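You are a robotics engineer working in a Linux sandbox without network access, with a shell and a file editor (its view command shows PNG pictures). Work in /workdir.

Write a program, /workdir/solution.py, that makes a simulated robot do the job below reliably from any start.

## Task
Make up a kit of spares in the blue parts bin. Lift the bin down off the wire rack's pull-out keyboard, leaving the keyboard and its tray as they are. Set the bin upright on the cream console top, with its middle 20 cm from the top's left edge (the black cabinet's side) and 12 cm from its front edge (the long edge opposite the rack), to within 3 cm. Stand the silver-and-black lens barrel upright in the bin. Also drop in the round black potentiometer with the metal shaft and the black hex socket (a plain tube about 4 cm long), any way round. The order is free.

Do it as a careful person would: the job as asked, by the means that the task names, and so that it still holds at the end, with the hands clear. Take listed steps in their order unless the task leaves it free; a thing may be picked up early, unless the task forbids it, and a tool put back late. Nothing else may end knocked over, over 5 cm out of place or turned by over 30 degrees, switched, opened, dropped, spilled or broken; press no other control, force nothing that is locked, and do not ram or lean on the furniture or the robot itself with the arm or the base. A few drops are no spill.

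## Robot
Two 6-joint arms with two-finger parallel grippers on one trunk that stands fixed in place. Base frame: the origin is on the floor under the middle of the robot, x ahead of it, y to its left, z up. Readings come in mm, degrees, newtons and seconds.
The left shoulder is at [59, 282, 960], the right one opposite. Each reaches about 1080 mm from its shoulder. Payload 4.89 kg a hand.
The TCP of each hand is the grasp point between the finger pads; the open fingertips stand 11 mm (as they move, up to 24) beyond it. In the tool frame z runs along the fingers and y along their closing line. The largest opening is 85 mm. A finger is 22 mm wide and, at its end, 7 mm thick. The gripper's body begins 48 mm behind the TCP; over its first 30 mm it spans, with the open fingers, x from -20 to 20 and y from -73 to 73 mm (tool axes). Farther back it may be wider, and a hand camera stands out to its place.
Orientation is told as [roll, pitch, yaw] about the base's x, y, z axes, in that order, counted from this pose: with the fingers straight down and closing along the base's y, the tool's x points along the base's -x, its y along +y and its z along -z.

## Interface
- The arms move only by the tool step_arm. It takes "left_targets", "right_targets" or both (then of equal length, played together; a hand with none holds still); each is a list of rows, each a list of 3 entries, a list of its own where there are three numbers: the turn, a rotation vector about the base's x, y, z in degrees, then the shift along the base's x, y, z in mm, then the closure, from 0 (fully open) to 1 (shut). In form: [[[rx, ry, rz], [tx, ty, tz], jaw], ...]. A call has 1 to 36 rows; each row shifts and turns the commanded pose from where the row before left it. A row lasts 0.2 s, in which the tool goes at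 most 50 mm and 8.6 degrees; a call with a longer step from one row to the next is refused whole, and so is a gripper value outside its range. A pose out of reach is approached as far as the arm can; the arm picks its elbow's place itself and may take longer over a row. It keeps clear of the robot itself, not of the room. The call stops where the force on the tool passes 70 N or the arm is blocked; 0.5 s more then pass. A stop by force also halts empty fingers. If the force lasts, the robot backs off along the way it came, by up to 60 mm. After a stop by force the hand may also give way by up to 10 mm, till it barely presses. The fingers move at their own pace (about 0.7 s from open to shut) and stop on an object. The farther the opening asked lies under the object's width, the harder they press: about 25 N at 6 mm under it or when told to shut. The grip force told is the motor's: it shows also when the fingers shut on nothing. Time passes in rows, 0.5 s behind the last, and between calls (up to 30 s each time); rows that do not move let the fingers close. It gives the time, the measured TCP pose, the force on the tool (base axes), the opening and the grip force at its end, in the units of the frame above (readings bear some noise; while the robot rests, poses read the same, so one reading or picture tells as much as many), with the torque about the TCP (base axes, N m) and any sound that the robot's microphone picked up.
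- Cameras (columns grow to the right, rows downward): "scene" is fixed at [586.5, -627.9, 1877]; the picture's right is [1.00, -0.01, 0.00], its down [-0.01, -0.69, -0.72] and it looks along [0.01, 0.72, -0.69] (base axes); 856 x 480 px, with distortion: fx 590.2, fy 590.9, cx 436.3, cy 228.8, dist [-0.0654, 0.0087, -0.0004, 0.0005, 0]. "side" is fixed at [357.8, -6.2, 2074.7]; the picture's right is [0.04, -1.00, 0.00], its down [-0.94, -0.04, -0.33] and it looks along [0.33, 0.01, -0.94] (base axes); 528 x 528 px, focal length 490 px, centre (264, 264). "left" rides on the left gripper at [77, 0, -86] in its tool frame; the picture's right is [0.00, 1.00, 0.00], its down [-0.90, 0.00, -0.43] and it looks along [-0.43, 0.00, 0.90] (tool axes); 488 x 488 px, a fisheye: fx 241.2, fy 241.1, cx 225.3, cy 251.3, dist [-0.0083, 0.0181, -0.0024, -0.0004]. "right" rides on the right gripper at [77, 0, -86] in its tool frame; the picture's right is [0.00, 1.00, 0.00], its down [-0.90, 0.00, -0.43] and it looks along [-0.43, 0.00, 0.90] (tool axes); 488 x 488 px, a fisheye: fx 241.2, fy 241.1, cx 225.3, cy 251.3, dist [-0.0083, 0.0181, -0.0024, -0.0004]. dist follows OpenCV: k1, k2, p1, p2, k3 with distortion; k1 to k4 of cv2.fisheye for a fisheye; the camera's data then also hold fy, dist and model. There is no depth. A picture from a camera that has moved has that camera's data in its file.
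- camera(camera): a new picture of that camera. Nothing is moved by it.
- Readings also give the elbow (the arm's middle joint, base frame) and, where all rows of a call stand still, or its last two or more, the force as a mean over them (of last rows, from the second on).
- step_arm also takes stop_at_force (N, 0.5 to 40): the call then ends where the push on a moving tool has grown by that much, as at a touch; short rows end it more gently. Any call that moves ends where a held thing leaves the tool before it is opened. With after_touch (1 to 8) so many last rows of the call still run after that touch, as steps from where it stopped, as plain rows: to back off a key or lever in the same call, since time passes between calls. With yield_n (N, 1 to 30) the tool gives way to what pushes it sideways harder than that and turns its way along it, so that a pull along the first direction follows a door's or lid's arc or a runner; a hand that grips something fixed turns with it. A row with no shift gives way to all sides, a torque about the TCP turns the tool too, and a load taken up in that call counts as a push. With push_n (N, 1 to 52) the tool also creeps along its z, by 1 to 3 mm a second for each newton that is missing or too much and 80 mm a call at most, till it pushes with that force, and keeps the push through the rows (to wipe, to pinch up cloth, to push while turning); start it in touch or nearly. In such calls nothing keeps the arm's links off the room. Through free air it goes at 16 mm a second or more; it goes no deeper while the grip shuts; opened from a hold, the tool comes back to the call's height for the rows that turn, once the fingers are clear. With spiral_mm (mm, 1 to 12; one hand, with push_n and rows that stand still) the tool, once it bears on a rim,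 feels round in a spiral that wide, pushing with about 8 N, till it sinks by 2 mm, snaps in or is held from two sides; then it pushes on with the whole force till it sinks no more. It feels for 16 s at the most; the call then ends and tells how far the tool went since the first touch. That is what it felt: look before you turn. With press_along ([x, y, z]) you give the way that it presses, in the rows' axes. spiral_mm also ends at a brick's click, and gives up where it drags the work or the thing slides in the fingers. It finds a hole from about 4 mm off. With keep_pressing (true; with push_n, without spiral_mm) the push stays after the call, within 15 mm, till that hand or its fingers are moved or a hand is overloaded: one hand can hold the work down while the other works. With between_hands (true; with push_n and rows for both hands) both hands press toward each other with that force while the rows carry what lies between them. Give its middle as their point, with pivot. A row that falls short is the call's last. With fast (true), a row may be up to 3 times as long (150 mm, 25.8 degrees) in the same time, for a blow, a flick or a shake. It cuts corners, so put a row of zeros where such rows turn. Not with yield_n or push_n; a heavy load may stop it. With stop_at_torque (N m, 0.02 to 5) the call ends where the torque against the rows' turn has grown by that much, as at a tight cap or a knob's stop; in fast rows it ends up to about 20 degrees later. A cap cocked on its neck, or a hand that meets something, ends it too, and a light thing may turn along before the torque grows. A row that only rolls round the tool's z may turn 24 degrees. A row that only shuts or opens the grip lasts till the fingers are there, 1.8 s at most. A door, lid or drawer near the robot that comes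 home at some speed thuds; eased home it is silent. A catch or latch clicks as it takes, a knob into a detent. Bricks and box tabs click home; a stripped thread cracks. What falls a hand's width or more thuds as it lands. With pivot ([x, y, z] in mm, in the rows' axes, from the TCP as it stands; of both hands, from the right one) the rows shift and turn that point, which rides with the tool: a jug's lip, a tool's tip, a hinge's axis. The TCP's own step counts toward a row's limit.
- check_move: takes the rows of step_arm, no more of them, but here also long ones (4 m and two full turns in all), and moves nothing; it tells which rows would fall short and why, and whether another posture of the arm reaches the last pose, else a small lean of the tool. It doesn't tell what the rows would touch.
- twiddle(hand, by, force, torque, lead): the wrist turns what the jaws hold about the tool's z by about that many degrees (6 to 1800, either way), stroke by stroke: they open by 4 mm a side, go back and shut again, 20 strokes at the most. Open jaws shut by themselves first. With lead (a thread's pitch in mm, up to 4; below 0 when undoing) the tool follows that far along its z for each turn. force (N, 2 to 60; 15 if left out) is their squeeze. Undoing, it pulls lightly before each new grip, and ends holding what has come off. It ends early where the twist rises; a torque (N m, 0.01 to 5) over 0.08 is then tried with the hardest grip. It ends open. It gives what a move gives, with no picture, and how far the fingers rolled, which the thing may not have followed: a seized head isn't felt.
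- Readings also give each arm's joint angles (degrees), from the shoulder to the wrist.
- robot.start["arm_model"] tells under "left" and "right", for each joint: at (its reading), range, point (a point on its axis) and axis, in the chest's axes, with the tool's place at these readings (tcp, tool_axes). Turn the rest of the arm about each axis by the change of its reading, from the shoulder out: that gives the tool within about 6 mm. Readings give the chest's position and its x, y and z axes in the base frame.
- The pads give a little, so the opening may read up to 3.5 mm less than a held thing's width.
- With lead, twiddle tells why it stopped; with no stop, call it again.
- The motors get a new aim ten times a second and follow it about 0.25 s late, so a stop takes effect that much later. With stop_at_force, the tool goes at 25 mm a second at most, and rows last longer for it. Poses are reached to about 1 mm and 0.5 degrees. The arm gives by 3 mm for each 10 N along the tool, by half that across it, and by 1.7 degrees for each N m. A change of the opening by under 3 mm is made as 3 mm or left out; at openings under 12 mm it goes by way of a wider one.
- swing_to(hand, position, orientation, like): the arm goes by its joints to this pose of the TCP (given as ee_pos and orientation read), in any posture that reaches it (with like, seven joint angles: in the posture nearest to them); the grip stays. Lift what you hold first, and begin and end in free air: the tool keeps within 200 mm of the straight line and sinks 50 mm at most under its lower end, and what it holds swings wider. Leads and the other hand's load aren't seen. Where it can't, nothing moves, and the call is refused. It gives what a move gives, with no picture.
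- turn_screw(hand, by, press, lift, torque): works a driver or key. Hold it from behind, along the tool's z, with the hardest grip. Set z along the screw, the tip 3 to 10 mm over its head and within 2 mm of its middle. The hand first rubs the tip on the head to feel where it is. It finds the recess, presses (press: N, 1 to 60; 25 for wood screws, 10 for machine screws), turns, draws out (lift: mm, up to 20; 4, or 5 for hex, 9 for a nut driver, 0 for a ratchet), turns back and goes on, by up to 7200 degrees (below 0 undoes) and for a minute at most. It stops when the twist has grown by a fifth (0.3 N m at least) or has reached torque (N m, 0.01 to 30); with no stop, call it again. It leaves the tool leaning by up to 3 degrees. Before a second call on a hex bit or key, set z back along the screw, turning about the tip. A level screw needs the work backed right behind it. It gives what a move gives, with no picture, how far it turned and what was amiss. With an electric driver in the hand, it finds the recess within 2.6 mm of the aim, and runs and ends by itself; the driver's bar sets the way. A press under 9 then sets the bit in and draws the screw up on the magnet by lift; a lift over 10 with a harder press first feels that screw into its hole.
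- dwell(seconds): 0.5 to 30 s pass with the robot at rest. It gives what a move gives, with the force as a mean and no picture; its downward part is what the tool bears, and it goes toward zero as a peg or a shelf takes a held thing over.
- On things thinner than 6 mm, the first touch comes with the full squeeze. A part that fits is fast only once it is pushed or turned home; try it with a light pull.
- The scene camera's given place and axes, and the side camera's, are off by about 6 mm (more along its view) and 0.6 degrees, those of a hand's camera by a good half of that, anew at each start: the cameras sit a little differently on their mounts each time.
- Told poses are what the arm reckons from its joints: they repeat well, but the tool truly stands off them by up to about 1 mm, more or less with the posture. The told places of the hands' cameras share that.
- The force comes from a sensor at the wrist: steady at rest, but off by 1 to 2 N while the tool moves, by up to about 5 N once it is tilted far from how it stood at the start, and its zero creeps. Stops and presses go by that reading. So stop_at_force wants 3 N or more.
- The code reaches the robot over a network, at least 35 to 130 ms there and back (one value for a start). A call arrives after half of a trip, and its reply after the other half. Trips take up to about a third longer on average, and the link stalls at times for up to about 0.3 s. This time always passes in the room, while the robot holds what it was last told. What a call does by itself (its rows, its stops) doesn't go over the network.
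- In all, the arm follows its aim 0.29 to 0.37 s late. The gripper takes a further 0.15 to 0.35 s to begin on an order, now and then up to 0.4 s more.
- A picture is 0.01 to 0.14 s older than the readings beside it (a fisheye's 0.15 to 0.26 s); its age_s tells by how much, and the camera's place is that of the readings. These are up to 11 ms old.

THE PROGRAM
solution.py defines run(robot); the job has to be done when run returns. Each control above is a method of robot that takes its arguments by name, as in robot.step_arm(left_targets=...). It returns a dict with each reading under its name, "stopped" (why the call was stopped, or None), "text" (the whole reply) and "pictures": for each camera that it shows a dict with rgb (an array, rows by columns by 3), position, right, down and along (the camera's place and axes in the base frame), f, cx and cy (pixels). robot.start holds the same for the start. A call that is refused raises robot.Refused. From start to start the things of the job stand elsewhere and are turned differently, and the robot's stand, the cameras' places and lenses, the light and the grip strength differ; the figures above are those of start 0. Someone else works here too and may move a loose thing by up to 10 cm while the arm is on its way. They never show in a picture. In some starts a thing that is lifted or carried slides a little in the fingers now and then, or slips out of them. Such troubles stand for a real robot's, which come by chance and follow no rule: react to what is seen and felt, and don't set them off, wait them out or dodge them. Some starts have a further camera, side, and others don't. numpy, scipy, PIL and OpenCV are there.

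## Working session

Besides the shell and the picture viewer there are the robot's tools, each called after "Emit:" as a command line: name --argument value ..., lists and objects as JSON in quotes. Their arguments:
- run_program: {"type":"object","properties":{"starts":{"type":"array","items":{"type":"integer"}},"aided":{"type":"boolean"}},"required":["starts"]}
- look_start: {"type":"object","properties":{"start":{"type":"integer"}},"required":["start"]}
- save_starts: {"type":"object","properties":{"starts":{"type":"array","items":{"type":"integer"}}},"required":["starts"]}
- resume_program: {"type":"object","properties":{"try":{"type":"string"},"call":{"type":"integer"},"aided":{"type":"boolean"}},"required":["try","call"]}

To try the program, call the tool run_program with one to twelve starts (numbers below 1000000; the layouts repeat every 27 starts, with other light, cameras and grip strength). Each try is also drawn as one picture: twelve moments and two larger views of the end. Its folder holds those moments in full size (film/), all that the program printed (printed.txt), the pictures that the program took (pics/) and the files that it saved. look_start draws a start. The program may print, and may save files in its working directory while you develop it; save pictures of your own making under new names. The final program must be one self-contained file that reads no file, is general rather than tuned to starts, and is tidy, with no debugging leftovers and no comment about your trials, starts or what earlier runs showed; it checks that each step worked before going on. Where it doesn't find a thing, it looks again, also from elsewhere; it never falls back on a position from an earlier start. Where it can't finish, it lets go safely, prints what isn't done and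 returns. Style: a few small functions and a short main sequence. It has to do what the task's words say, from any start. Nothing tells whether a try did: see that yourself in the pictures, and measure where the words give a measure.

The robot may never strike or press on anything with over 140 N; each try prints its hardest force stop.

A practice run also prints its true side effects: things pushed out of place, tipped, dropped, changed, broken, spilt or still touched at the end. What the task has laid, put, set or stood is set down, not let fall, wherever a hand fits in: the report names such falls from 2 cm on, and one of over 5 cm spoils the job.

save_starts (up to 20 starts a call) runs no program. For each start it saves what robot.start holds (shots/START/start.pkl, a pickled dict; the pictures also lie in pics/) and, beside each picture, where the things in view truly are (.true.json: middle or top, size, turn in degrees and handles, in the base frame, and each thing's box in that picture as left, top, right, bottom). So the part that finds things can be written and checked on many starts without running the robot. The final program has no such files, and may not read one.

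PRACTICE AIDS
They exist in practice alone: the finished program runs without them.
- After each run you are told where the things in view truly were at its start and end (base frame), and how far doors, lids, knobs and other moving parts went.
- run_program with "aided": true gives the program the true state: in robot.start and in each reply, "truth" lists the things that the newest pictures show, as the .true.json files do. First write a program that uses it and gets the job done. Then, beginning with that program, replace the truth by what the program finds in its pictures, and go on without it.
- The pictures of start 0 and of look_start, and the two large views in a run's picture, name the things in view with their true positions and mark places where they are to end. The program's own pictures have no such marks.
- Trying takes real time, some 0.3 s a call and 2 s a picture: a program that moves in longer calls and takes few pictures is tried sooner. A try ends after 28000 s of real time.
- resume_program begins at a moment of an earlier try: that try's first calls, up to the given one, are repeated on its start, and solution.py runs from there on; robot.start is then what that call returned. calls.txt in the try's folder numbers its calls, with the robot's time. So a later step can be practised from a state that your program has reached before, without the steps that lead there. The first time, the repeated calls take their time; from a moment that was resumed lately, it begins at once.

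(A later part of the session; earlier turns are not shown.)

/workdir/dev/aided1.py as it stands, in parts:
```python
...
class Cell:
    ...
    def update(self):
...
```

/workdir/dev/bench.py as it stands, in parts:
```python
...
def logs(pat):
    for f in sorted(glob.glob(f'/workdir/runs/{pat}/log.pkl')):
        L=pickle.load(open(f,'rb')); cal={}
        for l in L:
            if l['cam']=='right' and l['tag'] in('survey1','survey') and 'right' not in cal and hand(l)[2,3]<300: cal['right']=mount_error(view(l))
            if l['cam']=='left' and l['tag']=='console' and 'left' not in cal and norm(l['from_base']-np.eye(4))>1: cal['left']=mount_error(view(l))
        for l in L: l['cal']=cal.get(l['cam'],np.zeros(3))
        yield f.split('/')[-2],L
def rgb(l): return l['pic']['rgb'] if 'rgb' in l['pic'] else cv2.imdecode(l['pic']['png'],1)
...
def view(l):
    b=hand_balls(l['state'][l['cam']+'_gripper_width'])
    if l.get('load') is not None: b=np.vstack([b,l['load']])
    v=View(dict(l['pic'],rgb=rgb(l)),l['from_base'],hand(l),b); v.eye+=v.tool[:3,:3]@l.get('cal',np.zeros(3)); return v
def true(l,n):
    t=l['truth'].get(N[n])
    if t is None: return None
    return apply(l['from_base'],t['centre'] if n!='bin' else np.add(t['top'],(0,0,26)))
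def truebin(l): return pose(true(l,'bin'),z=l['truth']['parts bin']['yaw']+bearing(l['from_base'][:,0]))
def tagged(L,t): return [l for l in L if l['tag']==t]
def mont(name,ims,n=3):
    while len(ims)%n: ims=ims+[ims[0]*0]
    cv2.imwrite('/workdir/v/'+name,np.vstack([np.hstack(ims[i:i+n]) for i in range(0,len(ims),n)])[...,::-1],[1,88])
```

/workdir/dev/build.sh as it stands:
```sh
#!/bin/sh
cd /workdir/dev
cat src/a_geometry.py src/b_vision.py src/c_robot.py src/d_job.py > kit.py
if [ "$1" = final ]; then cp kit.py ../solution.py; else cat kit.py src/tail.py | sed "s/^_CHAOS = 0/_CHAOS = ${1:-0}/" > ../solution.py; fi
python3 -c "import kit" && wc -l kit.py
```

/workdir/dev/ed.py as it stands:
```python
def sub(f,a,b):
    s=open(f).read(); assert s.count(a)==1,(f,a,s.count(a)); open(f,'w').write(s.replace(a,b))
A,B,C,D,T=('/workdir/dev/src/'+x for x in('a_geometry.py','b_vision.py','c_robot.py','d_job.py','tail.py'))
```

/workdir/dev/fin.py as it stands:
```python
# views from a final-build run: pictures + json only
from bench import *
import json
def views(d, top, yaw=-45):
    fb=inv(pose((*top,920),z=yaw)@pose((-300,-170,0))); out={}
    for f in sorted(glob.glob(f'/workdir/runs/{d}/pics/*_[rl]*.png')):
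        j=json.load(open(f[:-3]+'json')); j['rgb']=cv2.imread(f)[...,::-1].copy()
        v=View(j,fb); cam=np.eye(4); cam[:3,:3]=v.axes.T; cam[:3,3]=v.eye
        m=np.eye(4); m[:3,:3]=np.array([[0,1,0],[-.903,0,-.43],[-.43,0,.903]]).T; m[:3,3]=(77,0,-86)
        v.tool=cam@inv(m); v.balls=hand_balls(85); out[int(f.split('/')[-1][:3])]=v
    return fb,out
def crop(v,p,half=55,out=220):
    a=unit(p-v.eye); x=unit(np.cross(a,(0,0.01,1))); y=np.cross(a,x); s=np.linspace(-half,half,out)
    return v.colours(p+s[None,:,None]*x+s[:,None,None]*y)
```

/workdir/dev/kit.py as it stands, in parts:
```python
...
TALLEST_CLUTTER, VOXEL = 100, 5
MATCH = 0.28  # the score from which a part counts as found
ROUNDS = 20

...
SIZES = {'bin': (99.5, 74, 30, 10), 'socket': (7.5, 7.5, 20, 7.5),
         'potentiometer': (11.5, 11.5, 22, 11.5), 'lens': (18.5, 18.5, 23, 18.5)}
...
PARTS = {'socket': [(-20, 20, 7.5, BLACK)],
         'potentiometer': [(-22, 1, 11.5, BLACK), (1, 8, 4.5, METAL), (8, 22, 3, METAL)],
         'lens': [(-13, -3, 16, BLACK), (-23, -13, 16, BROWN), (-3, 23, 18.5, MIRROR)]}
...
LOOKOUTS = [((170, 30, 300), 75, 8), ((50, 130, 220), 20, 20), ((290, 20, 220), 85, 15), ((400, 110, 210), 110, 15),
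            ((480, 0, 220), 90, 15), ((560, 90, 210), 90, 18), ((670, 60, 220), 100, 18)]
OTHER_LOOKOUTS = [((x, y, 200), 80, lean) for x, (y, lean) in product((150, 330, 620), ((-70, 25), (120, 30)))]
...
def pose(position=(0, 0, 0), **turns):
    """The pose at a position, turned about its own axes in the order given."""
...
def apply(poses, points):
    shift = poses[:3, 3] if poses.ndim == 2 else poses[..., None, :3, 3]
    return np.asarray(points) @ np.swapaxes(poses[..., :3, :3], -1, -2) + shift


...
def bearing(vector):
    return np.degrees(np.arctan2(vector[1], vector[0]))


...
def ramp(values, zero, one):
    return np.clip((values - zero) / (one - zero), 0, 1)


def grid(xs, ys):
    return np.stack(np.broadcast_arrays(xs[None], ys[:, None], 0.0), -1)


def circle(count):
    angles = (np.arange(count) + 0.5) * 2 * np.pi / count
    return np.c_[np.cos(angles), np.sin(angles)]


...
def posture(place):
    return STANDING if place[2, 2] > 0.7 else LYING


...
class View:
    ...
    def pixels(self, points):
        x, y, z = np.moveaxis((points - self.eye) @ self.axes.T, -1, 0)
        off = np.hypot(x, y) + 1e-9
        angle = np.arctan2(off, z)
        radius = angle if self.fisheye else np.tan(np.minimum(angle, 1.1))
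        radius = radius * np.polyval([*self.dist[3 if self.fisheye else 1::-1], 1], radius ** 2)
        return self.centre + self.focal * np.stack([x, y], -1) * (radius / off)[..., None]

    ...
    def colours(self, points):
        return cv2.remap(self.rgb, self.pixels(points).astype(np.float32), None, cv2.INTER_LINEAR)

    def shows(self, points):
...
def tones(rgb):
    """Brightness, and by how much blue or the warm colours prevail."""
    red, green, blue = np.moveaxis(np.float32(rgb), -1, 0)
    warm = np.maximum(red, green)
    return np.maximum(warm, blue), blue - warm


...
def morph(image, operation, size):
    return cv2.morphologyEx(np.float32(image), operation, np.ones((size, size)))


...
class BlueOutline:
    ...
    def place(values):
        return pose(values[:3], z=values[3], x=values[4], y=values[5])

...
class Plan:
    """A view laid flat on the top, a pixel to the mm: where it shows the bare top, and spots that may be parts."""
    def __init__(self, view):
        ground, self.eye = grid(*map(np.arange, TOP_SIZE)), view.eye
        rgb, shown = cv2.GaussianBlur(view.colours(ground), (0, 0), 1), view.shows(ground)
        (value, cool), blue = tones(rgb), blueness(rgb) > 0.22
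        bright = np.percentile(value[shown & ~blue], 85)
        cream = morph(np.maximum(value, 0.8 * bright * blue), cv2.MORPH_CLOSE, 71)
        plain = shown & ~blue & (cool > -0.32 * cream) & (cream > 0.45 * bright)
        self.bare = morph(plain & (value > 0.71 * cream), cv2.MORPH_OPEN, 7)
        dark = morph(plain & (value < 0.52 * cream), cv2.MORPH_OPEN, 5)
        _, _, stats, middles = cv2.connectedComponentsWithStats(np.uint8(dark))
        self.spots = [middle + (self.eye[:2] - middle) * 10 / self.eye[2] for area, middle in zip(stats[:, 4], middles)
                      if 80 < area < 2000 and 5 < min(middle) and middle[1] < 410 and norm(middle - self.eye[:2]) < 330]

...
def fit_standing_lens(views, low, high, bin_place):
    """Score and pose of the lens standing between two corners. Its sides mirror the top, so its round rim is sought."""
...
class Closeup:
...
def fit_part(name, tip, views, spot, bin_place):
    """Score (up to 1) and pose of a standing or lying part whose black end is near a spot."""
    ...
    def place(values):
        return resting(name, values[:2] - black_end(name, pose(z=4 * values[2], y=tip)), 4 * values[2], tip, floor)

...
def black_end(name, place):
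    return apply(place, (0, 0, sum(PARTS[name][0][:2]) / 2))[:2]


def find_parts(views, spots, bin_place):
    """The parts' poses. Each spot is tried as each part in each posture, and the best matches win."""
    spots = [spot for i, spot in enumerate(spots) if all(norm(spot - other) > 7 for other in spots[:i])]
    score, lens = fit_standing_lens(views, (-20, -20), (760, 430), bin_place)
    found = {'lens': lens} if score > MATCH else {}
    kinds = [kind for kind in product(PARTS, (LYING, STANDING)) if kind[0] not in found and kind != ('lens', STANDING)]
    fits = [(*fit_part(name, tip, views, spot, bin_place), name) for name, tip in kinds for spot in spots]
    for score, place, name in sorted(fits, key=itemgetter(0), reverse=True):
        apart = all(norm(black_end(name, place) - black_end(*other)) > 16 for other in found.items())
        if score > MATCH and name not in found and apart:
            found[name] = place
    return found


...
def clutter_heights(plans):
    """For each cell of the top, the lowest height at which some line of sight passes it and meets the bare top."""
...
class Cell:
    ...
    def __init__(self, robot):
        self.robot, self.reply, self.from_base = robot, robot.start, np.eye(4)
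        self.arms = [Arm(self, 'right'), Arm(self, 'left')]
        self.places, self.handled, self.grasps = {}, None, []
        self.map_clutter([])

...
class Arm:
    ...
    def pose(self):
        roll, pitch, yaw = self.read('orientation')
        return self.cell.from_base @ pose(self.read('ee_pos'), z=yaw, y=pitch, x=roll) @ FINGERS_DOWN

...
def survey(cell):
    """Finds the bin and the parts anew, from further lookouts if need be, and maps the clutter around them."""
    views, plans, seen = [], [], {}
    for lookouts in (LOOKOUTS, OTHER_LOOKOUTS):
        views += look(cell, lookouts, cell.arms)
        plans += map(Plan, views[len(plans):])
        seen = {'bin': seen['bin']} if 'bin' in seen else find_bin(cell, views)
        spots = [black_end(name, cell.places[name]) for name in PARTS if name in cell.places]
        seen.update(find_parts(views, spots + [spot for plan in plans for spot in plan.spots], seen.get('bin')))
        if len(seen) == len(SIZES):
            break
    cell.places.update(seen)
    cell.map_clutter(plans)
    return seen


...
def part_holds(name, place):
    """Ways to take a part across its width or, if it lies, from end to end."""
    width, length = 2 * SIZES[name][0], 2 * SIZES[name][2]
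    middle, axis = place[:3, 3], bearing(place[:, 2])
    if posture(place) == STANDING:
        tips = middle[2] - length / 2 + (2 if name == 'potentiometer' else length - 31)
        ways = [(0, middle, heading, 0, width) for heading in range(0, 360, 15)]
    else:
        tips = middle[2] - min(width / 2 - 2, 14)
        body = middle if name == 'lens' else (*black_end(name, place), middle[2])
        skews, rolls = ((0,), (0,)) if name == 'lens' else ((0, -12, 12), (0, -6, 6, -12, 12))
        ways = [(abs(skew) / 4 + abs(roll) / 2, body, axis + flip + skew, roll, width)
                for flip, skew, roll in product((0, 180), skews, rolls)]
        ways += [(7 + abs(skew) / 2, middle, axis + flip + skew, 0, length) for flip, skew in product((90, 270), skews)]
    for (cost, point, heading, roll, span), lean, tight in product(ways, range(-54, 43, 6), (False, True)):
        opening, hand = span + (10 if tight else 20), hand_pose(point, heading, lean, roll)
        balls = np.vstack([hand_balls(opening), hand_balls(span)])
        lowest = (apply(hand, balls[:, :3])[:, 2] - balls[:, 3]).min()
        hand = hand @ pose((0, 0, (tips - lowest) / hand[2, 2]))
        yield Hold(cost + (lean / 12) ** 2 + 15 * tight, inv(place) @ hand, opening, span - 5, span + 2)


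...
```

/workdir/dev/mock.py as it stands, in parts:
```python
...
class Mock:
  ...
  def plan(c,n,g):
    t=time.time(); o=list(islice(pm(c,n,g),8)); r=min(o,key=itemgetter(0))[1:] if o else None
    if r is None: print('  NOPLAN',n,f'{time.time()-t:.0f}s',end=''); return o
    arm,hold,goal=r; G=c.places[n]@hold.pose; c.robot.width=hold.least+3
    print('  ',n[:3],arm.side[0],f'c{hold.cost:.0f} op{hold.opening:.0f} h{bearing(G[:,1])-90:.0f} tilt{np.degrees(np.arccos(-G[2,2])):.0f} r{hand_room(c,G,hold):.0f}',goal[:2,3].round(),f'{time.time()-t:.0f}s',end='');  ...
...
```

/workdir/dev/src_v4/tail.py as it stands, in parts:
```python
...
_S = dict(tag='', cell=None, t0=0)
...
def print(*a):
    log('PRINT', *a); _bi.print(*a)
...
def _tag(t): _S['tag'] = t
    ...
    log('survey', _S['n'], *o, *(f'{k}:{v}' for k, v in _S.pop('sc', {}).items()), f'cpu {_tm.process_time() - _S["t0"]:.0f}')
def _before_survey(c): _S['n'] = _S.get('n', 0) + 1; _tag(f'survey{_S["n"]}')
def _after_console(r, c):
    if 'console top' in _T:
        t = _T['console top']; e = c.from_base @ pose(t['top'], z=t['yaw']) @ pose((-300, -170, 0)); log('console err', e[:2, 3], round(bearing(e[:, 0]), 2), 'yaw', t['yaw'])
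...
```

View /workdir/v/m0.jpg

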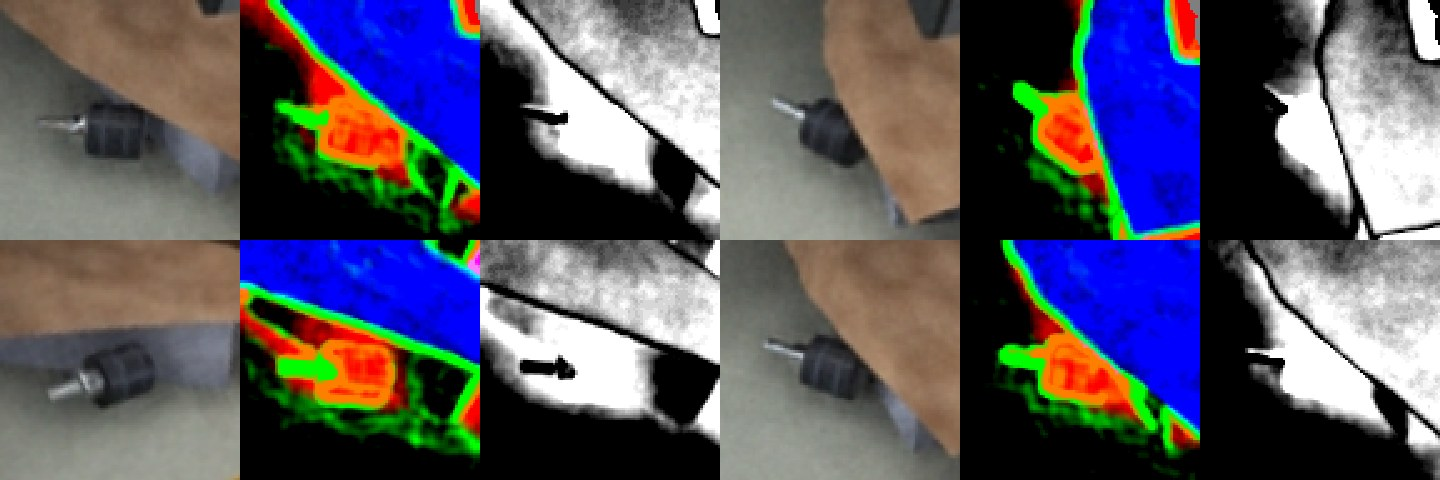

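```bash
cd /workdir/dev; cat > t98b.py <<'E'
from fin import *
fb,V=views('022_start98',(615,49)); binp=pose((200,120,30))
first=[Plan(V[k]) for k in sorted(V) if 9<k<30][-7:]
print([k for k in sorted(V) if k<45])
bare=np.max([p.bare for p in first],0)
for ks in ([120,122,125,127,129,131,135,138,140,143,145,148,150],):
    vs=[V[k] for k in ks]; spots=[s for v in vs for s in Plan(v).spots]
    spots = [spot for i, spot in enumerate(spots) if all(norm(spot - other) > 7 for other in spots[:i])]
    print(len(spots))
    for name in ('potentiometer','socket','lens'):
      o=[]
      for s in spots:
        for tip in (90,0)[:1+(name!='lens')]:
            sc,pp=fit_part(name,tip,vs,s,binp); b=black_end(name,pp).astype(int)
            if sc>0.06: o.append((round(float(sc),2),tip,b.tolist(),round(float(bare[b[1]-5:b[1]+6,b[0]-5:b[0]+6].mean()),1)))
      print(name,sorted(o,reverse=True)[:12])
E
OMP_NUM_THREADS=1 python3 t98b.py; cd ../runs; for s in 95 97; do awk '{d=$2-p; p=$2; if($1>112 && $1<165) printf "%s:%s%.1f ", $1, substr($4,1,1), d}' 022_start$s/calls.txt; echo; ls 022_start$s/pics | grep png | tail -20 | tr '\n' ' '; echo; done
```

```text
[0, 2, 3, 7, 12, 14, 16, 19, 22, 26, 28, 30, 35, 39]
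45
potentiometer [(0.16, 90, [608, 277], 0.0), (0.1, 90, [235, 144], 1.0)]
socket [(0.56, 90, [237, 150], 1.0)]
lens [(0.52, 90, [636, 447], 1.0), (0.25, 90, [687, 302], 1.0), (0.22, 90, [642, 308], 1.0), (0.2, 90, [787, 335], 0.0)]
113:c0.1 114:s2.5 115:c0.1 116:s1.9 117:c0.1 118:s2.1 119:c0.1 120:s15.3 121:s1.3 122:c0.1 123:s1.1 124:s4.5 125:s1.8 126:s1.8 127:s1.6 128:s2.4 129:s1.6 130:c0.0 131:s2.9 132:c0.2 133:s3.2 134:c0.1 135:s2.5 136:c0.1 137:s2.3 138:c0.1 139:s1.9 140:c0.1 141:s2.0 142:c0.1 143:s14.4 144:s1.6 145:c0.1 146:s4.6 147:s1.6 148:s1.1 149:s1.6 150:s6.0 151:s3.0 152:s5.1 153:s1.2 154:s1.4 155:s1.6 156:s3.1 157:s1.6 158:c0.1 159:s2.9 160:c0.1 161:s3.1 162:c0.1 163:s2.5 164:c0.1 
138_right.png 140_right.png 143_right.png 145_right.png 149_right.png 158_right.png 160_right.png 162_right.png 164_right.png 166_right.png 168_right.png 171_right.png 175_right.png 189_right.png 191_right.png 194_right.png 196_right.png 198_right.png 200_right.png 202_right.png 
113:s2.3 114:s0.9 115:c0.0 116:s2.2 117:c0.0 118:s1.8 119:c0.1 120:s2.0 121:c0.1 122:s17.5 123:s0.8 124:s1.3 125:c0.0 126:s1.7 127:s1.5 128:c0.0 129:s2.8 130:c0.0 131:s3.0 132:c0.0 133:s2.4 134:s0.8 135:c0.1 136:s2.1 137:c0.1 138:s1.7 139:s0.8 140:c0.1 141:s1.9 142:s0.8 143:c0.1 144:s13.3 145:s1.6 146:s1.9 147:c0.0 148:s4.5 149:s2.0 150:s1.0 151:s1.4 152:s2.6 153:s6.7 154:s0.8 155:s5.2 156:s1.1 157:s1.2 158:s1.5 159:s3.5 160:s1.4 161:c0.1 162:s2.7 163:c0.1 164:s2.9 
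141_right.png 143_right.png 145_right.png 147_right.png 152_right.png 155_right.png 157_right.png 159_right.png 163_right.png 165_right.png 168_right.png 171_right.png 176_right.png 191_right.png 194_right.png 196_right.png 198_right.png 200_right.png 202_right.png 204_right.png 
```

```bash
cd /workdir/dev; python3 - <<'E'
from fin import *
ims=[]
for d,top,lens,ks in (('022_start95',(651,85),(605,-59,943),(140,149,162,164,175)),('022_start97',(651,14),(645,110,943),(141,152,157,159,176))):
    fb,V=views(d,top); p=apply(fb,lens); print(p)
    for k in ks:
        v=V[k]; im=v.rgb.copy(); c=v.pixels(p[None])[0]; cv2.circle(im,tuple(np.int32(c)),30,(255,0,255),1); cv2.putText(im,str(k),(5,25),0,.8,(255,255,0),2); ims.append(cv2.resize(im,(340,340)))
        s,pl=fit_standing_lens([v],p[:2]-110,p[:2]+110,None); print(k,round(s,2),pl[:3,3],v.eye)
mont('m0.jpg',ims,5)
E
```

```text
[369.3  35.6  23. ]
140 0.37 [370.3  30.6  23. ] [476.6  -0.6 219.8]
149 0.34 [368.3  22.6  23. ] [343.7 -56.3 191.3]
162 0.41 [367.3 100.6  23. ] [286.4  20.  221. ]
164 0.49 [370.3 104.6  23. ] [397.4 109.6 210.4]
175 0.31 [365.3 102.6  23. ] [349.4  50.6 207.7]
[227.9 233.6  23. ]
141 0.42 [227.9 228.6  23. ] [398.6 108.2 210. ]
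152 0.21 [303.9 222.6  23. ] [225.  105.8 170. ]
157 0.25 [226.9 259.6  23. ] [ 48.3 128.4 221.4]
159 0.26 [270.9 286.6  23. ] [288.   18.3 220.1]
176 0.33 [268.9 285.6  23. ] [230.2 141.1 141.4]
```

View /workdir/v/m0.jpg

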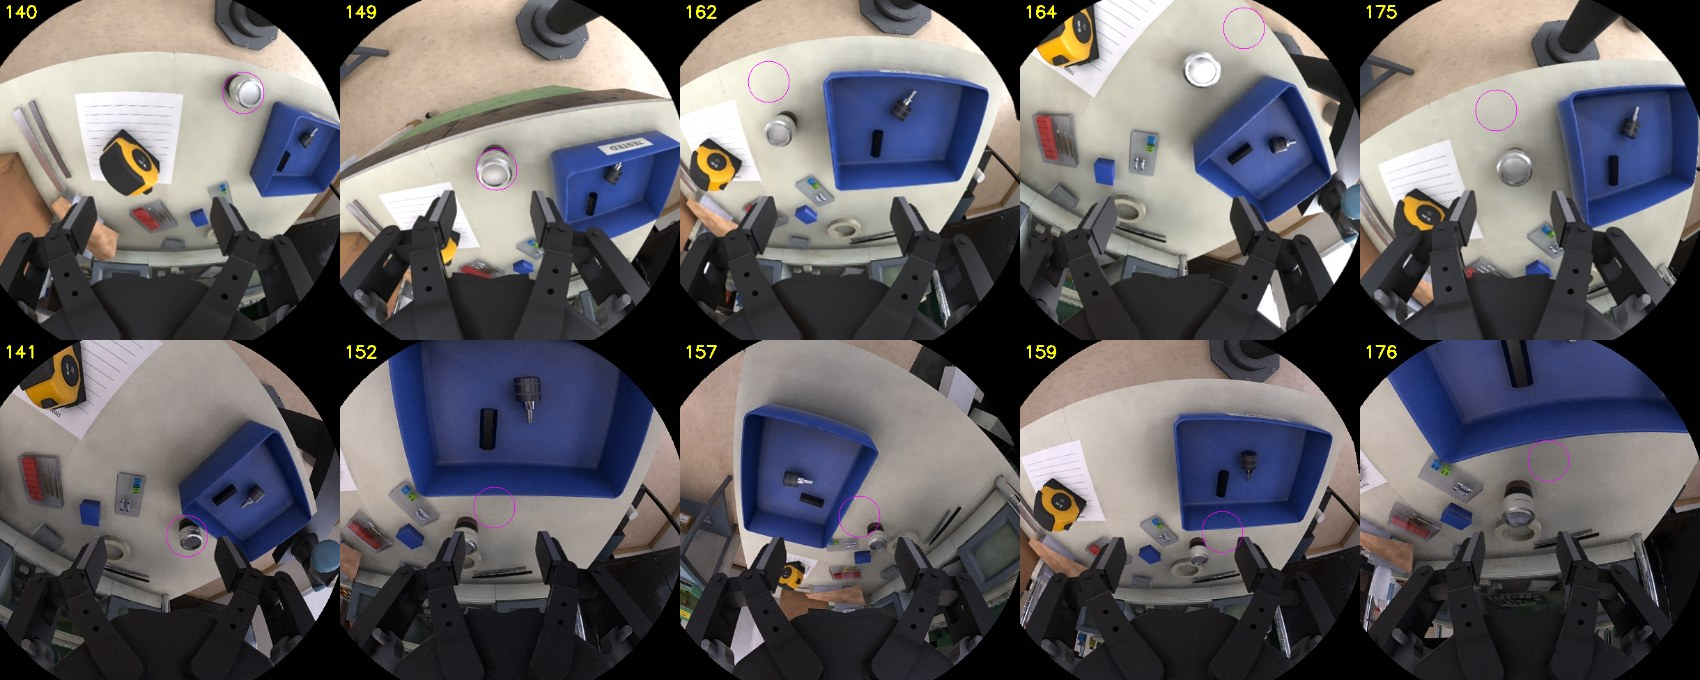

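```bash
cd /workdir/dev; cat > b_false.py <<'E'
from bench import *
part=int(sys.argv[1])
for i,(n,L) in enumerate(logs('01[0-6]_start*')):
    if i%2!=part: continue
    tags=sorted({l['tag'] for l in L if l['tag'].startswith('survey')},key=lambda t:-len(tagged(L,t))*100-int(t[6:]))
    for t in tags[:1]+(['survey2'] if tags and tags[0]!='survey2' else []):
        g=tagged(L,t)
        if not g: continue
        tr={k:true(g[-1],k) for k in N}
        if any(v is None for v in tr.values()): continue
        vs=[view(l) for l in g]; binp=truebin(g[-1]); spots=[s for v in vs for s in Plan(v).spots]
        spots=[s for j,s in enumerate(spots) if all(norm(s-o)>7 for o in spots[:j]) and min(norm(s-tr[k][:2]) for k in PARTS)>35]
        o=[]
        for name in PARTS:
            f=[(*fit_part(name,tip,vs,s,binp),tip) for s in spots for tip in (90,0)[:1+(name!='lens')]]
            f=[x for x in f if min(norm(x[1][:2,3]-tr[k][:2]) for k in PARTS)>30]
            if f:
                sc,pp,tip=max(f,key=itemgetter(0)); o.append(f'{name[:3]}{tip} {sc:.2f} {pp[:2,3].round().astype(int).tolist()}')
        print(n[-2:],t[6:],len(vs),*o,flush=True)
E
export OMP_NUM_THREADS=1; python3 b_false.py 0 > /tmp/f0 2>&1 & python3 b_false.py 1 > /tmp/f1 2>&1; wait; cat /tmp/f0 /tmp/f1
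```

```text
53 5 7 soc90 0.03 [538, 117] pot90 0.00 [100, -3] len90 0.12 [715, 284]
53 2 7 soc90 0.06 [536, 119] pot90 -0.00 [314, 116] len90 0.24 [697, 314]
55 10 13 soc90 0.04 [533, 125] pot90 0.00 [421, 156] len90 0.20 [709, 299]
55 2 7 soc90 0.07 [532, 125] pot90 0.02 [537, 127] len90 0.23 [696, 318]
57 5 7 soc90 0.09 [287, 400] pot90 0.04 [291, 399] len90 0.42 [761, 331]
57 2 7 soc90 0.13 [287, 400] pot90 0.07 [291, 399] len90 0.21 [700, 317]
59 10 13 soc90 0.12 [288, 398] pot90 0.12 [293, 396] len90 0.22 [699, 312]
59 2 7 soc90 0.14 [287, 396] pot90 0.18 [292, 394] len90 0.24 [698, 312]
61 6 13 soc90 0.06 [534, 124] pot90 0.00 [138, -9] len90 0.23 [715, 294]
61 2 7 soc90 0.08 [534, 124] pot90 0.02 [539, 127] len90 0.14 [730, 295]
67 9 7 soc90 0.04 [534, 124] pot0 0.00 [12, 205] len90 0.14 [732, 290]
67 2 7 soc90 0.04 [533, 123] pot90 0.00 [142, 14] len90 0.14 [730, 292]
69 15 7 soc90 0.07 [532, 124] pot90 0.01 [533, 121] len90 0.15 [729, 293]
69 2 7 soc90 0.08 [532, 122] pot90 0.01 [536, 124] len90 0.12 [709, 295]
70 5 7 soc90 0.11 [289, 396] pot90 0.07 [292, 394] len90 0.12 [711, 295]
70 2 7 soc90 0.10 [289, 397] pot90 0.08 [293, 395] len90 0.13 [711, 296]
71 9 7 soc90 0.09 [532, 123] pot90 0.01 [534, 119] len90 0.13 [729, 290]
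71 2 7 soc90 0.10 [532, 122] pot90 0.00 [323, 12] len90 0.22 [698, 317]
73 10 7 soc90 0.06 [531, 124] pot90 0.00 [136, 14] len90 0.26 [670, 348]
73 2 7 soc90 0.03 [532, 126] pot90 0.00 [147, 11] len90 0.22 [698, 310]
75 15 7 soc90 0.13 [289, 397] pot90 0.08 [293, 395] len90 0.14 [732, 292]
75 2 7 soc90 0.16 [290, 397] pot90 0.08 [293, 395] len90 0.23 [699, 313]
54 5 7 soc90 0.08 [532, 122] pot90 0.00 [79, -13] len90 0.33 [603, 431]
54 2 7 soc90 0.06 [288, 399] pot90 -0.00 [315, 93] len90 0.26 [605, 387]
56 5 7 soc90 0.13 [292, 397] pot90 0.09 [296, 395] len90 0.14 [731, 284]
56 2 7 soc90 0.12 [293, 398] pot90 0.07 [297, 396] len90 0.14 [717, 289]
58 5 13 soc90 0.05 [534, 123] pot0 0.05 [711, 396] len90 0.33 [685, 391]
58 2 7 soc90 0.09 [290, 398] pot90 0.02 [294, 395] len90 0.36 [683, 392]
60 10 13 soc90 0.08 [532, 121] pot90 0.00 [134, -9] len90 0.19 [695, 331]
60 2 7 soc90 0.09 [532, 121] pot90 0.00 [133, -7] len90 0.15 [729, 295]
62 7 7 soc90 0.06 [533, 125] pot90 0.00 [128, -12] len90 0.16 [733, 296]
62 2 7 soc90 0.17 [290, 400] pot90 0.06 [296, 397] len90 0.22 [699, 317]
68 11 7 soc90 0.08 [534, 120] pot90 0.01 [536, 119] len90 0.22 [627, 327]
68 2 7 soc90 0.05 [534, 120] pot90 -0.00 [312, 134] len90 0.29 [601, 430]
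70 12 7 soc90 0.08 [535, 124] pot90 0.01 [293, 396] len90 0.25 [698, 314]
70 2 7 soc90 0.11 [290, 399] pot90 0.07 [292, 397] len90 0.25 [698, 311]
69 3 7 soc90 0.03 [533, 121] pot0 0.03 [380, 321] len90 0.14 [730, 292]
69 2 7 soc90 0.07 [533, 123] pot90 0.00 [533, 120] len90 0.30 [601, 439]
72 7 7 soc90 0.07 [533, 126] pot90 0.01 [537, 128] len90 0.13 [712, 298]
72 2 7 soc90 0.05 [290, 398] pot90 0.00 [52, -2] len90 0.33 [600, 450]
74 8 7 soc90 0.15 [289, 398] pot90 0.15 [293, 396] len90 0.33 [685, 393]
74 2 7 soc90 0.15 [290, 398] pot90 0.10 [294, 396] len90 0.31 [683, 391]
76 7 7 soc90 0.18 [291, 398] pot90 0.20 [295, 396] len90 0.32 [690, 383]
76 2 7 soc90 0.18 [293, 396] pot90 0.21 [296, 395] len90 0.24 [695, 370]
```

```bash
cd /workdir/dev; cat > t_tint.py <<'E'
from bench import *
ims=[]
for i,(n,L) in enumerate(logs('016_start7[1-6]')):
    g=tagged(L,'survey2'); vs=[view(l) for l in g]
    for v in (vs[3],vs[5]) if i<4 else ():
        ground=grid(np.arange(380,760),np.arange(100,420)); rgb_=cv2.GaussianBlur(v.colours(ground),(0,0),1); sh=v.shows(ground)
        value,cool=tones(rgb_); t=cool/(value+1); t0=np.median(t[sh]); d=t-t0
        m=np.dstack([ramp(d,0.06,0.08),ramp(d,0.12,0.14),ramp(d,0.18,0.2)])*255*sh[...,None]
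        print(n[-2:],round(float(t0),2),end='; ')
        ims+=[rgb_[::-1].copy(),np.uint8(m)[::-1].copy()]
mont('m0.jpg',ims,4)
E
python3 t_tint.py
```

```text
71 -0.22; 71 -0.23; 72 -0.09; 72 -0.1; 73 -0.11; 73 -0.12; 74 -0.14; 74 -0.15; 
```

View /workdir/v/m0.jpg

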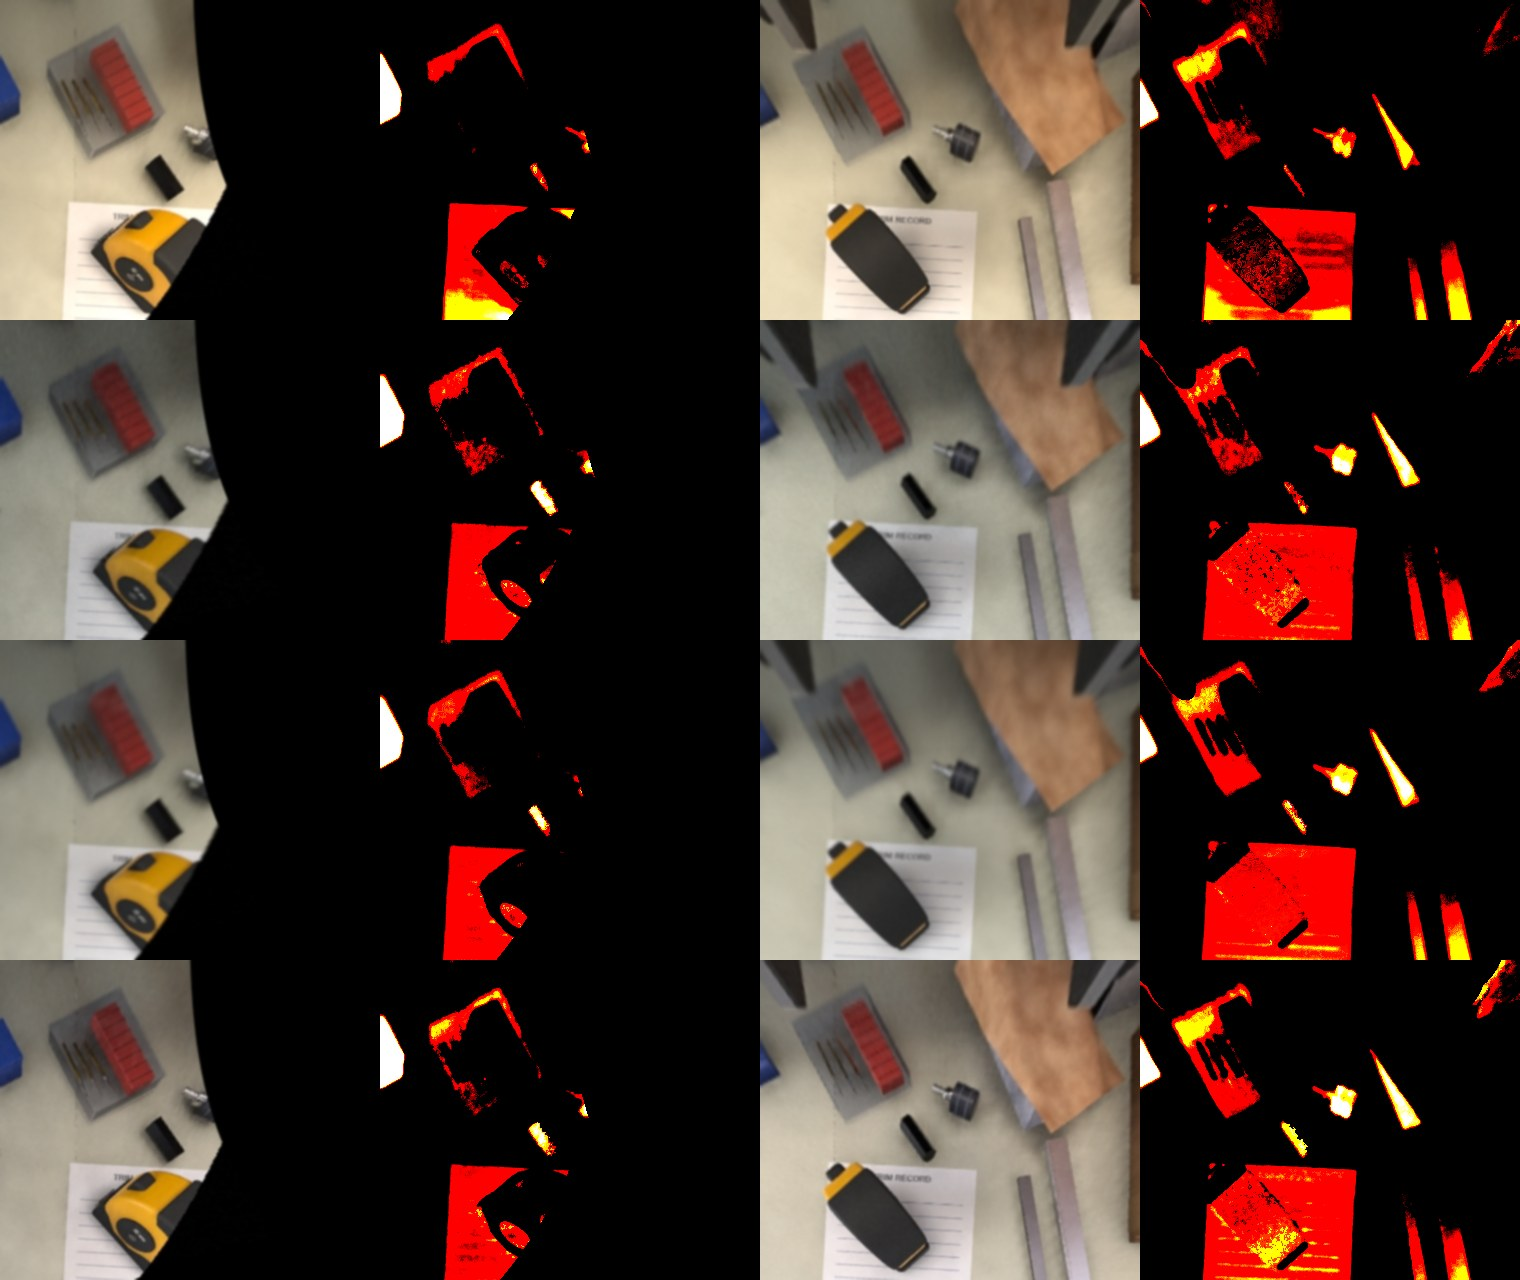

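```bash
cd /workdir/dev; cp kit.py kit_old.py; python3 - <<'E'
from ed import *
sub(B,"""        self.bare = morph(plain & (value > 0.71 * cream), cv2.MORPH_OPEN, 7)
""","""        tint = cool / (value + 1)
        grey = (tint > np.median(tint[plain]) + 0.05) & (value < 0.8 * bright)
        self.bare = morph(plain & ~grey & (value > 0.71 * cream), cv2.MORPH_OPEN, 7)
""")
E
./build.sh; cat > t_map2.py <<'E'
from fin import *
import kit_old
sets=[]
fb,V=views('022_start98',(615,49)); sets+=[[V[k] for k in (120,122,125,127,129,131,135,138,140,143,145,148,150)],[V[k] for k in (120,122,125,127,129,131,135)]]
for n,L in logs('016_start7[1245]'): sets.append([view(l) for l in tagged(L,'survey2')])
ims=[]
for vs in sets:
    for P in (kit_old.Plan,Plan):
        c,h=clutter_heights([P(v) for v in vs]); h=h[:88,:156]
        ims.append(cv2.resize(cv2.applyColorMap(np.uint8(np.sqrt(h/100)*255),cv2.COLORMAP_TURBO)[::-1,:,::-1],None,fx=2.4,fy=2.4,interpolation=0))
mont('m0.jpg',ims,4)
E
python3 t_map2.py
```

```text
985 kit.py
```

View /workdir/v/m0.jpg

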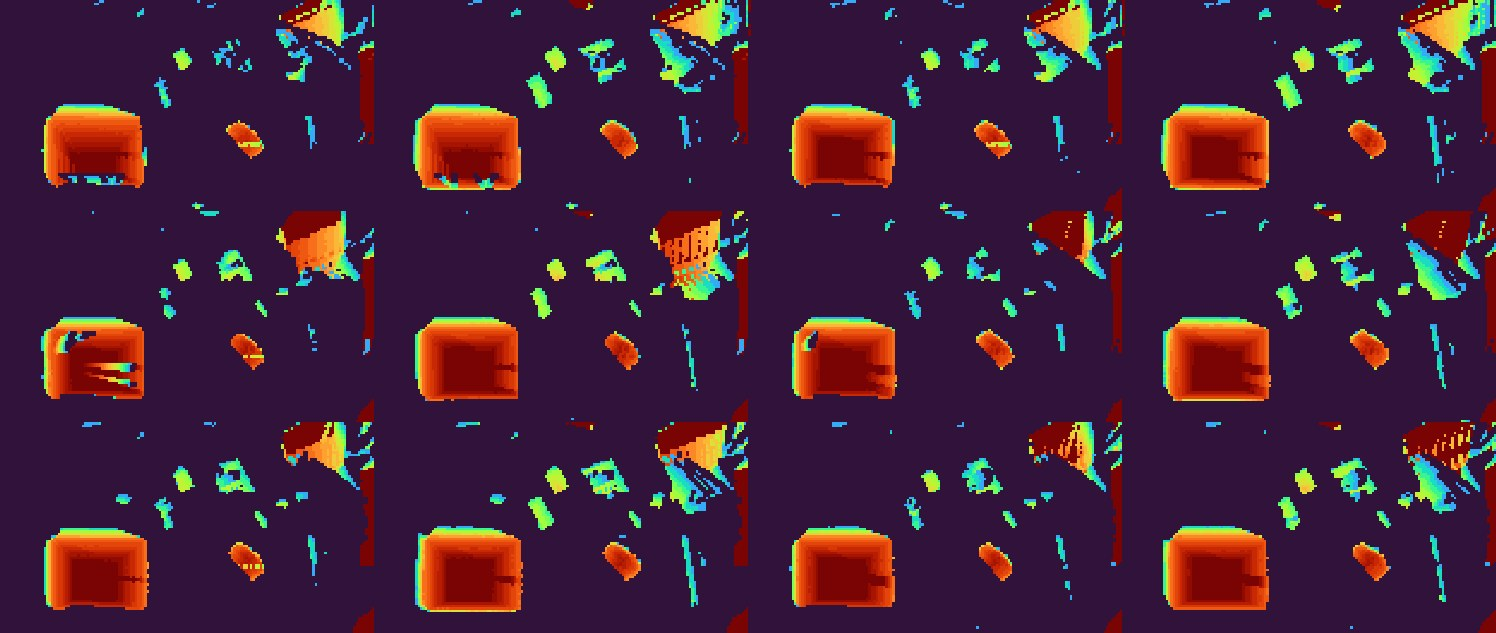

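```bash
cd /workdir/dev; python3 - <<'E'
from ed import *
sub(B,"""        tint = cool / (value + 1)
        grey = (tint > np.median(tint[plain]) + 0.05) & (value < 0.8 * bright)
        self.bare = morph(plain & ~grey & (value > 0.71 * cream), cv2.MORPH_OPEN, 7)
""","""        tint = cool / (value + 1) - np.median((cool / (value + 1))[plain])
        foreign = (tint < -0.12) | (tint > 0.05) & (value < 0.8 * bright)  # brown, or grey but not white
        self.bare = morph(plain & ~foreign & (value > 0.71 * cream), cv2.MORPH_OPEN, 7)
""")
E
./build.sh; sed -i "s/for P in (kit_old.Plan,Plan)/for P in (Plan,)/; s/016_start7\[1245\]/01[136]_start[67][012347]/" t_map2.py; python3 t_map2.py
```

```text
985 kit.py
```

View /workdir/v/m0.jpg

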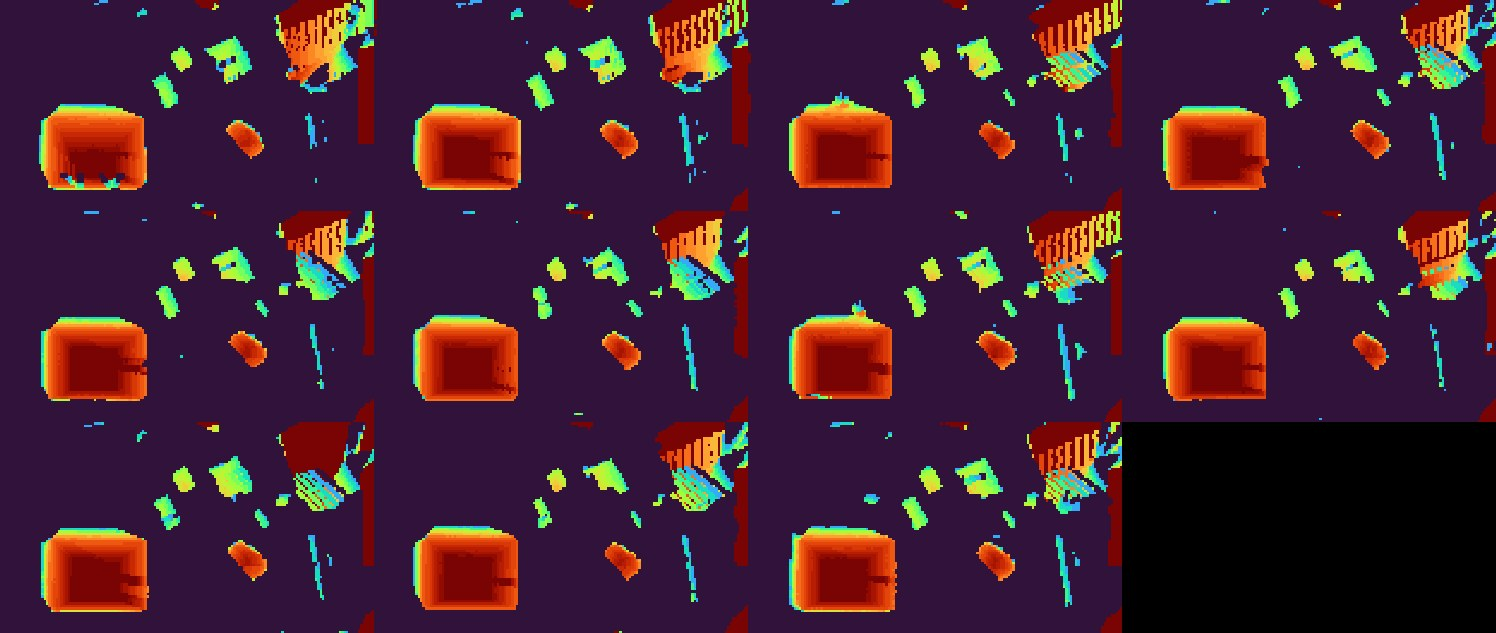

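```bash
cd /workdir/dev; python3 - <<'E'
from ed import *
sub(A,"""MATCH = 0.28  # the score from which a part counts as found
""","""MATCH, POOR_MATCH = 0.28, 0.09  # the scores from which a part counts as found
""")
sub(B,'''def find_parts(views, spots, bin_place):
    """The parts' poses. Each spot is tried as each part in each posture, and the best matches win."""
''','''def find_parts(views, spots, bin_place, earlier):
    """The parts' poses. Each spot is tried as each part in each posture, and the best matches win.

    Given earlier views, a poor match counts too where those show nothing like it: a part may have rolled into clutter.
    """
    def is_new(score, place, name):
        return score - POOR_MATCH > max(0, fit_part(name, posture(place), earlier, black_end(name, place), bin_place)[0])

''')
sub(B,"""        if score > MATCH and name not in found and apart:
""","""        if name not in found and apart and (score > MATCH or earlier and is_new(score, place, name)):
""")
sub(C,"""        self.places, self.handled, self.grasps = {}, None, []
""","""        self.places, self.handled, self.grasps, self.first_views = {}, None, [], []
""")
sub(D,"""    for lookouts in (LOOKOUTS, OTHER_LOOKOUTS):
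""","""    for lookouts, earlier in ((LOOKOUTS, []), (OTHER_LOOKOUTS, cell.first_views)):
""")
sub(D,"""        seen.update(find_parts(views, spots + [spot for plan in plans for spot in plan.spots], seen.get('bin')))
        if len(seen) == len(SIZES):
            break
""","""        spots += [spot for plan in plans for spot in plan.spots]
        seen.update(find_parts(views, spots, seen.get('bin'), earlier))
        if len(seen) == len(SIZES):
            break
    cell.first_views = cell.first_views or views
""")
sub(D,"""        skews, rolls = ((0,), (0,)) if name == 'lens' else ((0, -12, 12), (0, -6, 6, -12, 12))
        ways = [(abs(skew) / 4 + abs(roll) / 2, body, axis + flip + skew, roll, width)
                for flip, skew, roll in product((0, 180), skews, rolls)]
""","""        skews, rolls, shifts = [(0,)] * 3 if name == 'lens' else [(0, -12, 12), (0, -6, 6, -12, 12), (0, -8, 8)]
        ways = [(abs(skew) / 4 + abs(roll) / 2 + abs(shift), body + shift * place[:3, 2], axis + flip + skew, roll, width)
                for flip, skew, roll, shift in product((0, 180), skews, rolls, shifts) if not (roll and shift)]
""")
sub(B,"""    def is_new(score, place, name):
        return score - POOR_MATCH > max(0, fit_part(name, posture(place), earlier, black_end(name, place), bin_place)[0])
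""","""    def is_new(score, place, name):
        spot, lead = black_end(name, place), score - POOR_MATCH
        return lead > 0 and lead > fit_part(name, posture(place), earlier, spot, bin_place)[0]
""")
sub(D,"""        ways = [(abs(skew) / 4 + abs(roll) / 2 + abs(shift), body + shift * place[:3, 2], axis + flip + skew, roll, width)
""","""        ways = [(norm((skew / 4, roll / 2, shift), 1), body + shift * place[:3, 2], axis + flip + skew, roll, width)
""")
sub(T,"""def _before_survey(c): _S['n'] = _S.get('n', 0) + 1; _tag(f'survey{_S["n"]}')""",
"""def _before_survey(c):
    _S['n'] = _S.get('n', 0) + 1; _tag(f'survey{_S["n"]}')
    if c.reply['time'] > 100 and not c.first_views: c.first_views = [c.arms[0].view()]""")
E
./build.sh; awk 'length>120{print FILENAME":"FNR": "$0}' src/[a-d]*.py; cat > t98c.py <<'E'
from fin import *
fb,V=views('022_start98',(615,49)); binp=pose((200,120,30))
first=[V[k] for k in (12,14,16,19,22,26,28)]
for ks in ([120,122,125,127,129,131,135,138,140,143,145,148,150],[170,172,174,176,178,181,185,187,190,192,194,196,198]):
    vs=[V[k] for k in ks]; t=time.time(); f=find_parts(vs,[s for v in vs for s in Plan(v).spots],binp,first)
    print({k:(p[:3,3].round().tolist(),round(bearing(p[:,2]))) for k,p in f.items()},time.time()-t)
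print(fit_part('potentiometer',90,first,np.array([609.,279]),binp))
E
OMP_NUM_THREADS=1 python3 t98c.py
```

```text
994 kit.py
{'lens': ([406.0, 21.0, 23.0], 0), 'socket': ([238.0, 150.0, 12.0], 66), 'potentiometer': ([599.0, 282.0, 12.0], 153)} 23.213007926940918
{'lens': ([156.0, 121.0, 27.0], 0), 'socket': ([238.0, 150.0, 12.0], 67), 'potentiometer': ([599.0, 283.0, 12.0], 154)} 22.600057125091553
(np.float64(-0.12163344781948199), array([[  0. ,   0.7,   0.7, 615.7],
       [ -0. ,   0.7,  -0.7, 266. ],
       [ -1. ,   0. ,   0. ,  11.5],
       [  0. ,   0. ,   0. ,   1. ]]))
```

Emit:
resume_program --try "022_start98" --call 98 --aided true

```text
start 98: the program ran to its end; ended at 416 s after 107 calls; force stops 0; side effects: kraft wrap was pushed out of place; picture: runs/023_start98/film.png
truly, at the start (base frame, mm): parts bin top [825.0, 118.0, 1240.0], turned -45.0 degrees; console top top [615.0, 49.0, 920.0], turned -45.0 degrees; focus lens middle [587.0, -134.0, 943.0], turned 121.0 degrees; ten turn potentiometer middle [879.0, -73.0, 931.0], turned -70.0 degrees; hex socket middle [829.0, -74.0, 927.0], turned 80.0 degrees; tray keyboard escape key middle [753.0, 296.0, 1237.0], slid to -0.0 (shut 0.0, open 3.0); tray keyboard space key middle [775.0, 130.0, 1229.0], slid to -0.0 (shut 0.0, open 3.0); monitor menu button middle [807.0, 373.0, 1372.0], slid to -0.0 (shut 0.0, open 2.0); monitor minus button middle [825.0, 355.0, 1372.0], slid to -0.0 (shut 0.0, open 2.0); monitor plus button middle [842.0, 338.0, 1372.0], slid to -0.0 (shut 0.0, open 2.0); keyboard tray middle [824.0, 89.0, 1195.0], slid to 200.0 (shut 0.0, open 200.0); monitor size button middle [860.0, 320.0, 1372.0], slid to -0.0 (shut 0.0, open 2.0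); tray keyboard middle [855.0, 111.0, 1217.0], turned -45.0 degrees; steel tweezers middle [751.0, 289.0, 923.0], turned -45.0 degrees; tweezer leg middle [751.0, 296.0, 923.0], turned to -0.0 degrees (shut 0.0, open 4.0); monitor okay button middle [879.0, 301.0, 1372.0], slid to -0.0 (shut 0.0, open 2.0)
truly, at the end (base frame, mm): parts bin top [509.0, 83.0, 924.0], turned -45.0 degrees; console top top [615.0, 49.0, 920.0], turned -45.0 degrees; focus lens middle [501.0, 135.0, 947.0], turned 166.0 degrees; ten turn potentiometer middle [499.0, 80.0, 936.0], turned -62.0 degrees; hex socket middle [558.0, 77.0, 931.0], turned 22.0 degrees; right cabinet door middle [520.0, 765.0, 1331.0], turned to 0.0 degrees (shut 0.0, open 96.0); cabinet handle middle [375.0, 858.0, 1266.0], turned to -0.0 degrees (shut 0.0, open 80.0); tray keyboard escape key middle [753.0, 296.0, 1237.0], slid to -0.0 (shut 0.0, open 3.0); monitor menu button middle [807.0, 373.0, 1372.0], slid to -0.0 (shut 0.0, open 2.0)
truly, parts that move: tray keyboard escape key slides from 0 (shut) to 3 (open) mm: -0 at the start, -0 to -0 on the way, -0 at the end; tray keyboard space key slides from 0 (shut) to 3 (open) mm: -0 at the start, -0 to -0 on the way, -0 at the end; monitor menu button slides from 0 (shut) to 2 (open) mm: -0 at the start, -0 to -0 on the way, -0 at the end; monitor minus button slides from 0 (shut) to 2 (open) mm: -0 at the start, -0 to -0 on the way, -0 at the end; monitor plus button slides from 0 (shut) to 2 (open) mm: -0 at the start, -0 to -0 on the way, -0 at the end; keyboard tray slides from 0 (shut) to 200 (open) mm: 200 at the start, 200 to 200 on the way, 200 at the end; monitor size button slides from 0 (shut) to 2 (open) mm: -0 at the start, -0 to -0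 on the way, -0 at the end; tweezer leg turns from 0 (shut) to 4 (open) degrees: -0 at the start, -0 to -0 on the way, -0 at the end
The kit is made up.
```

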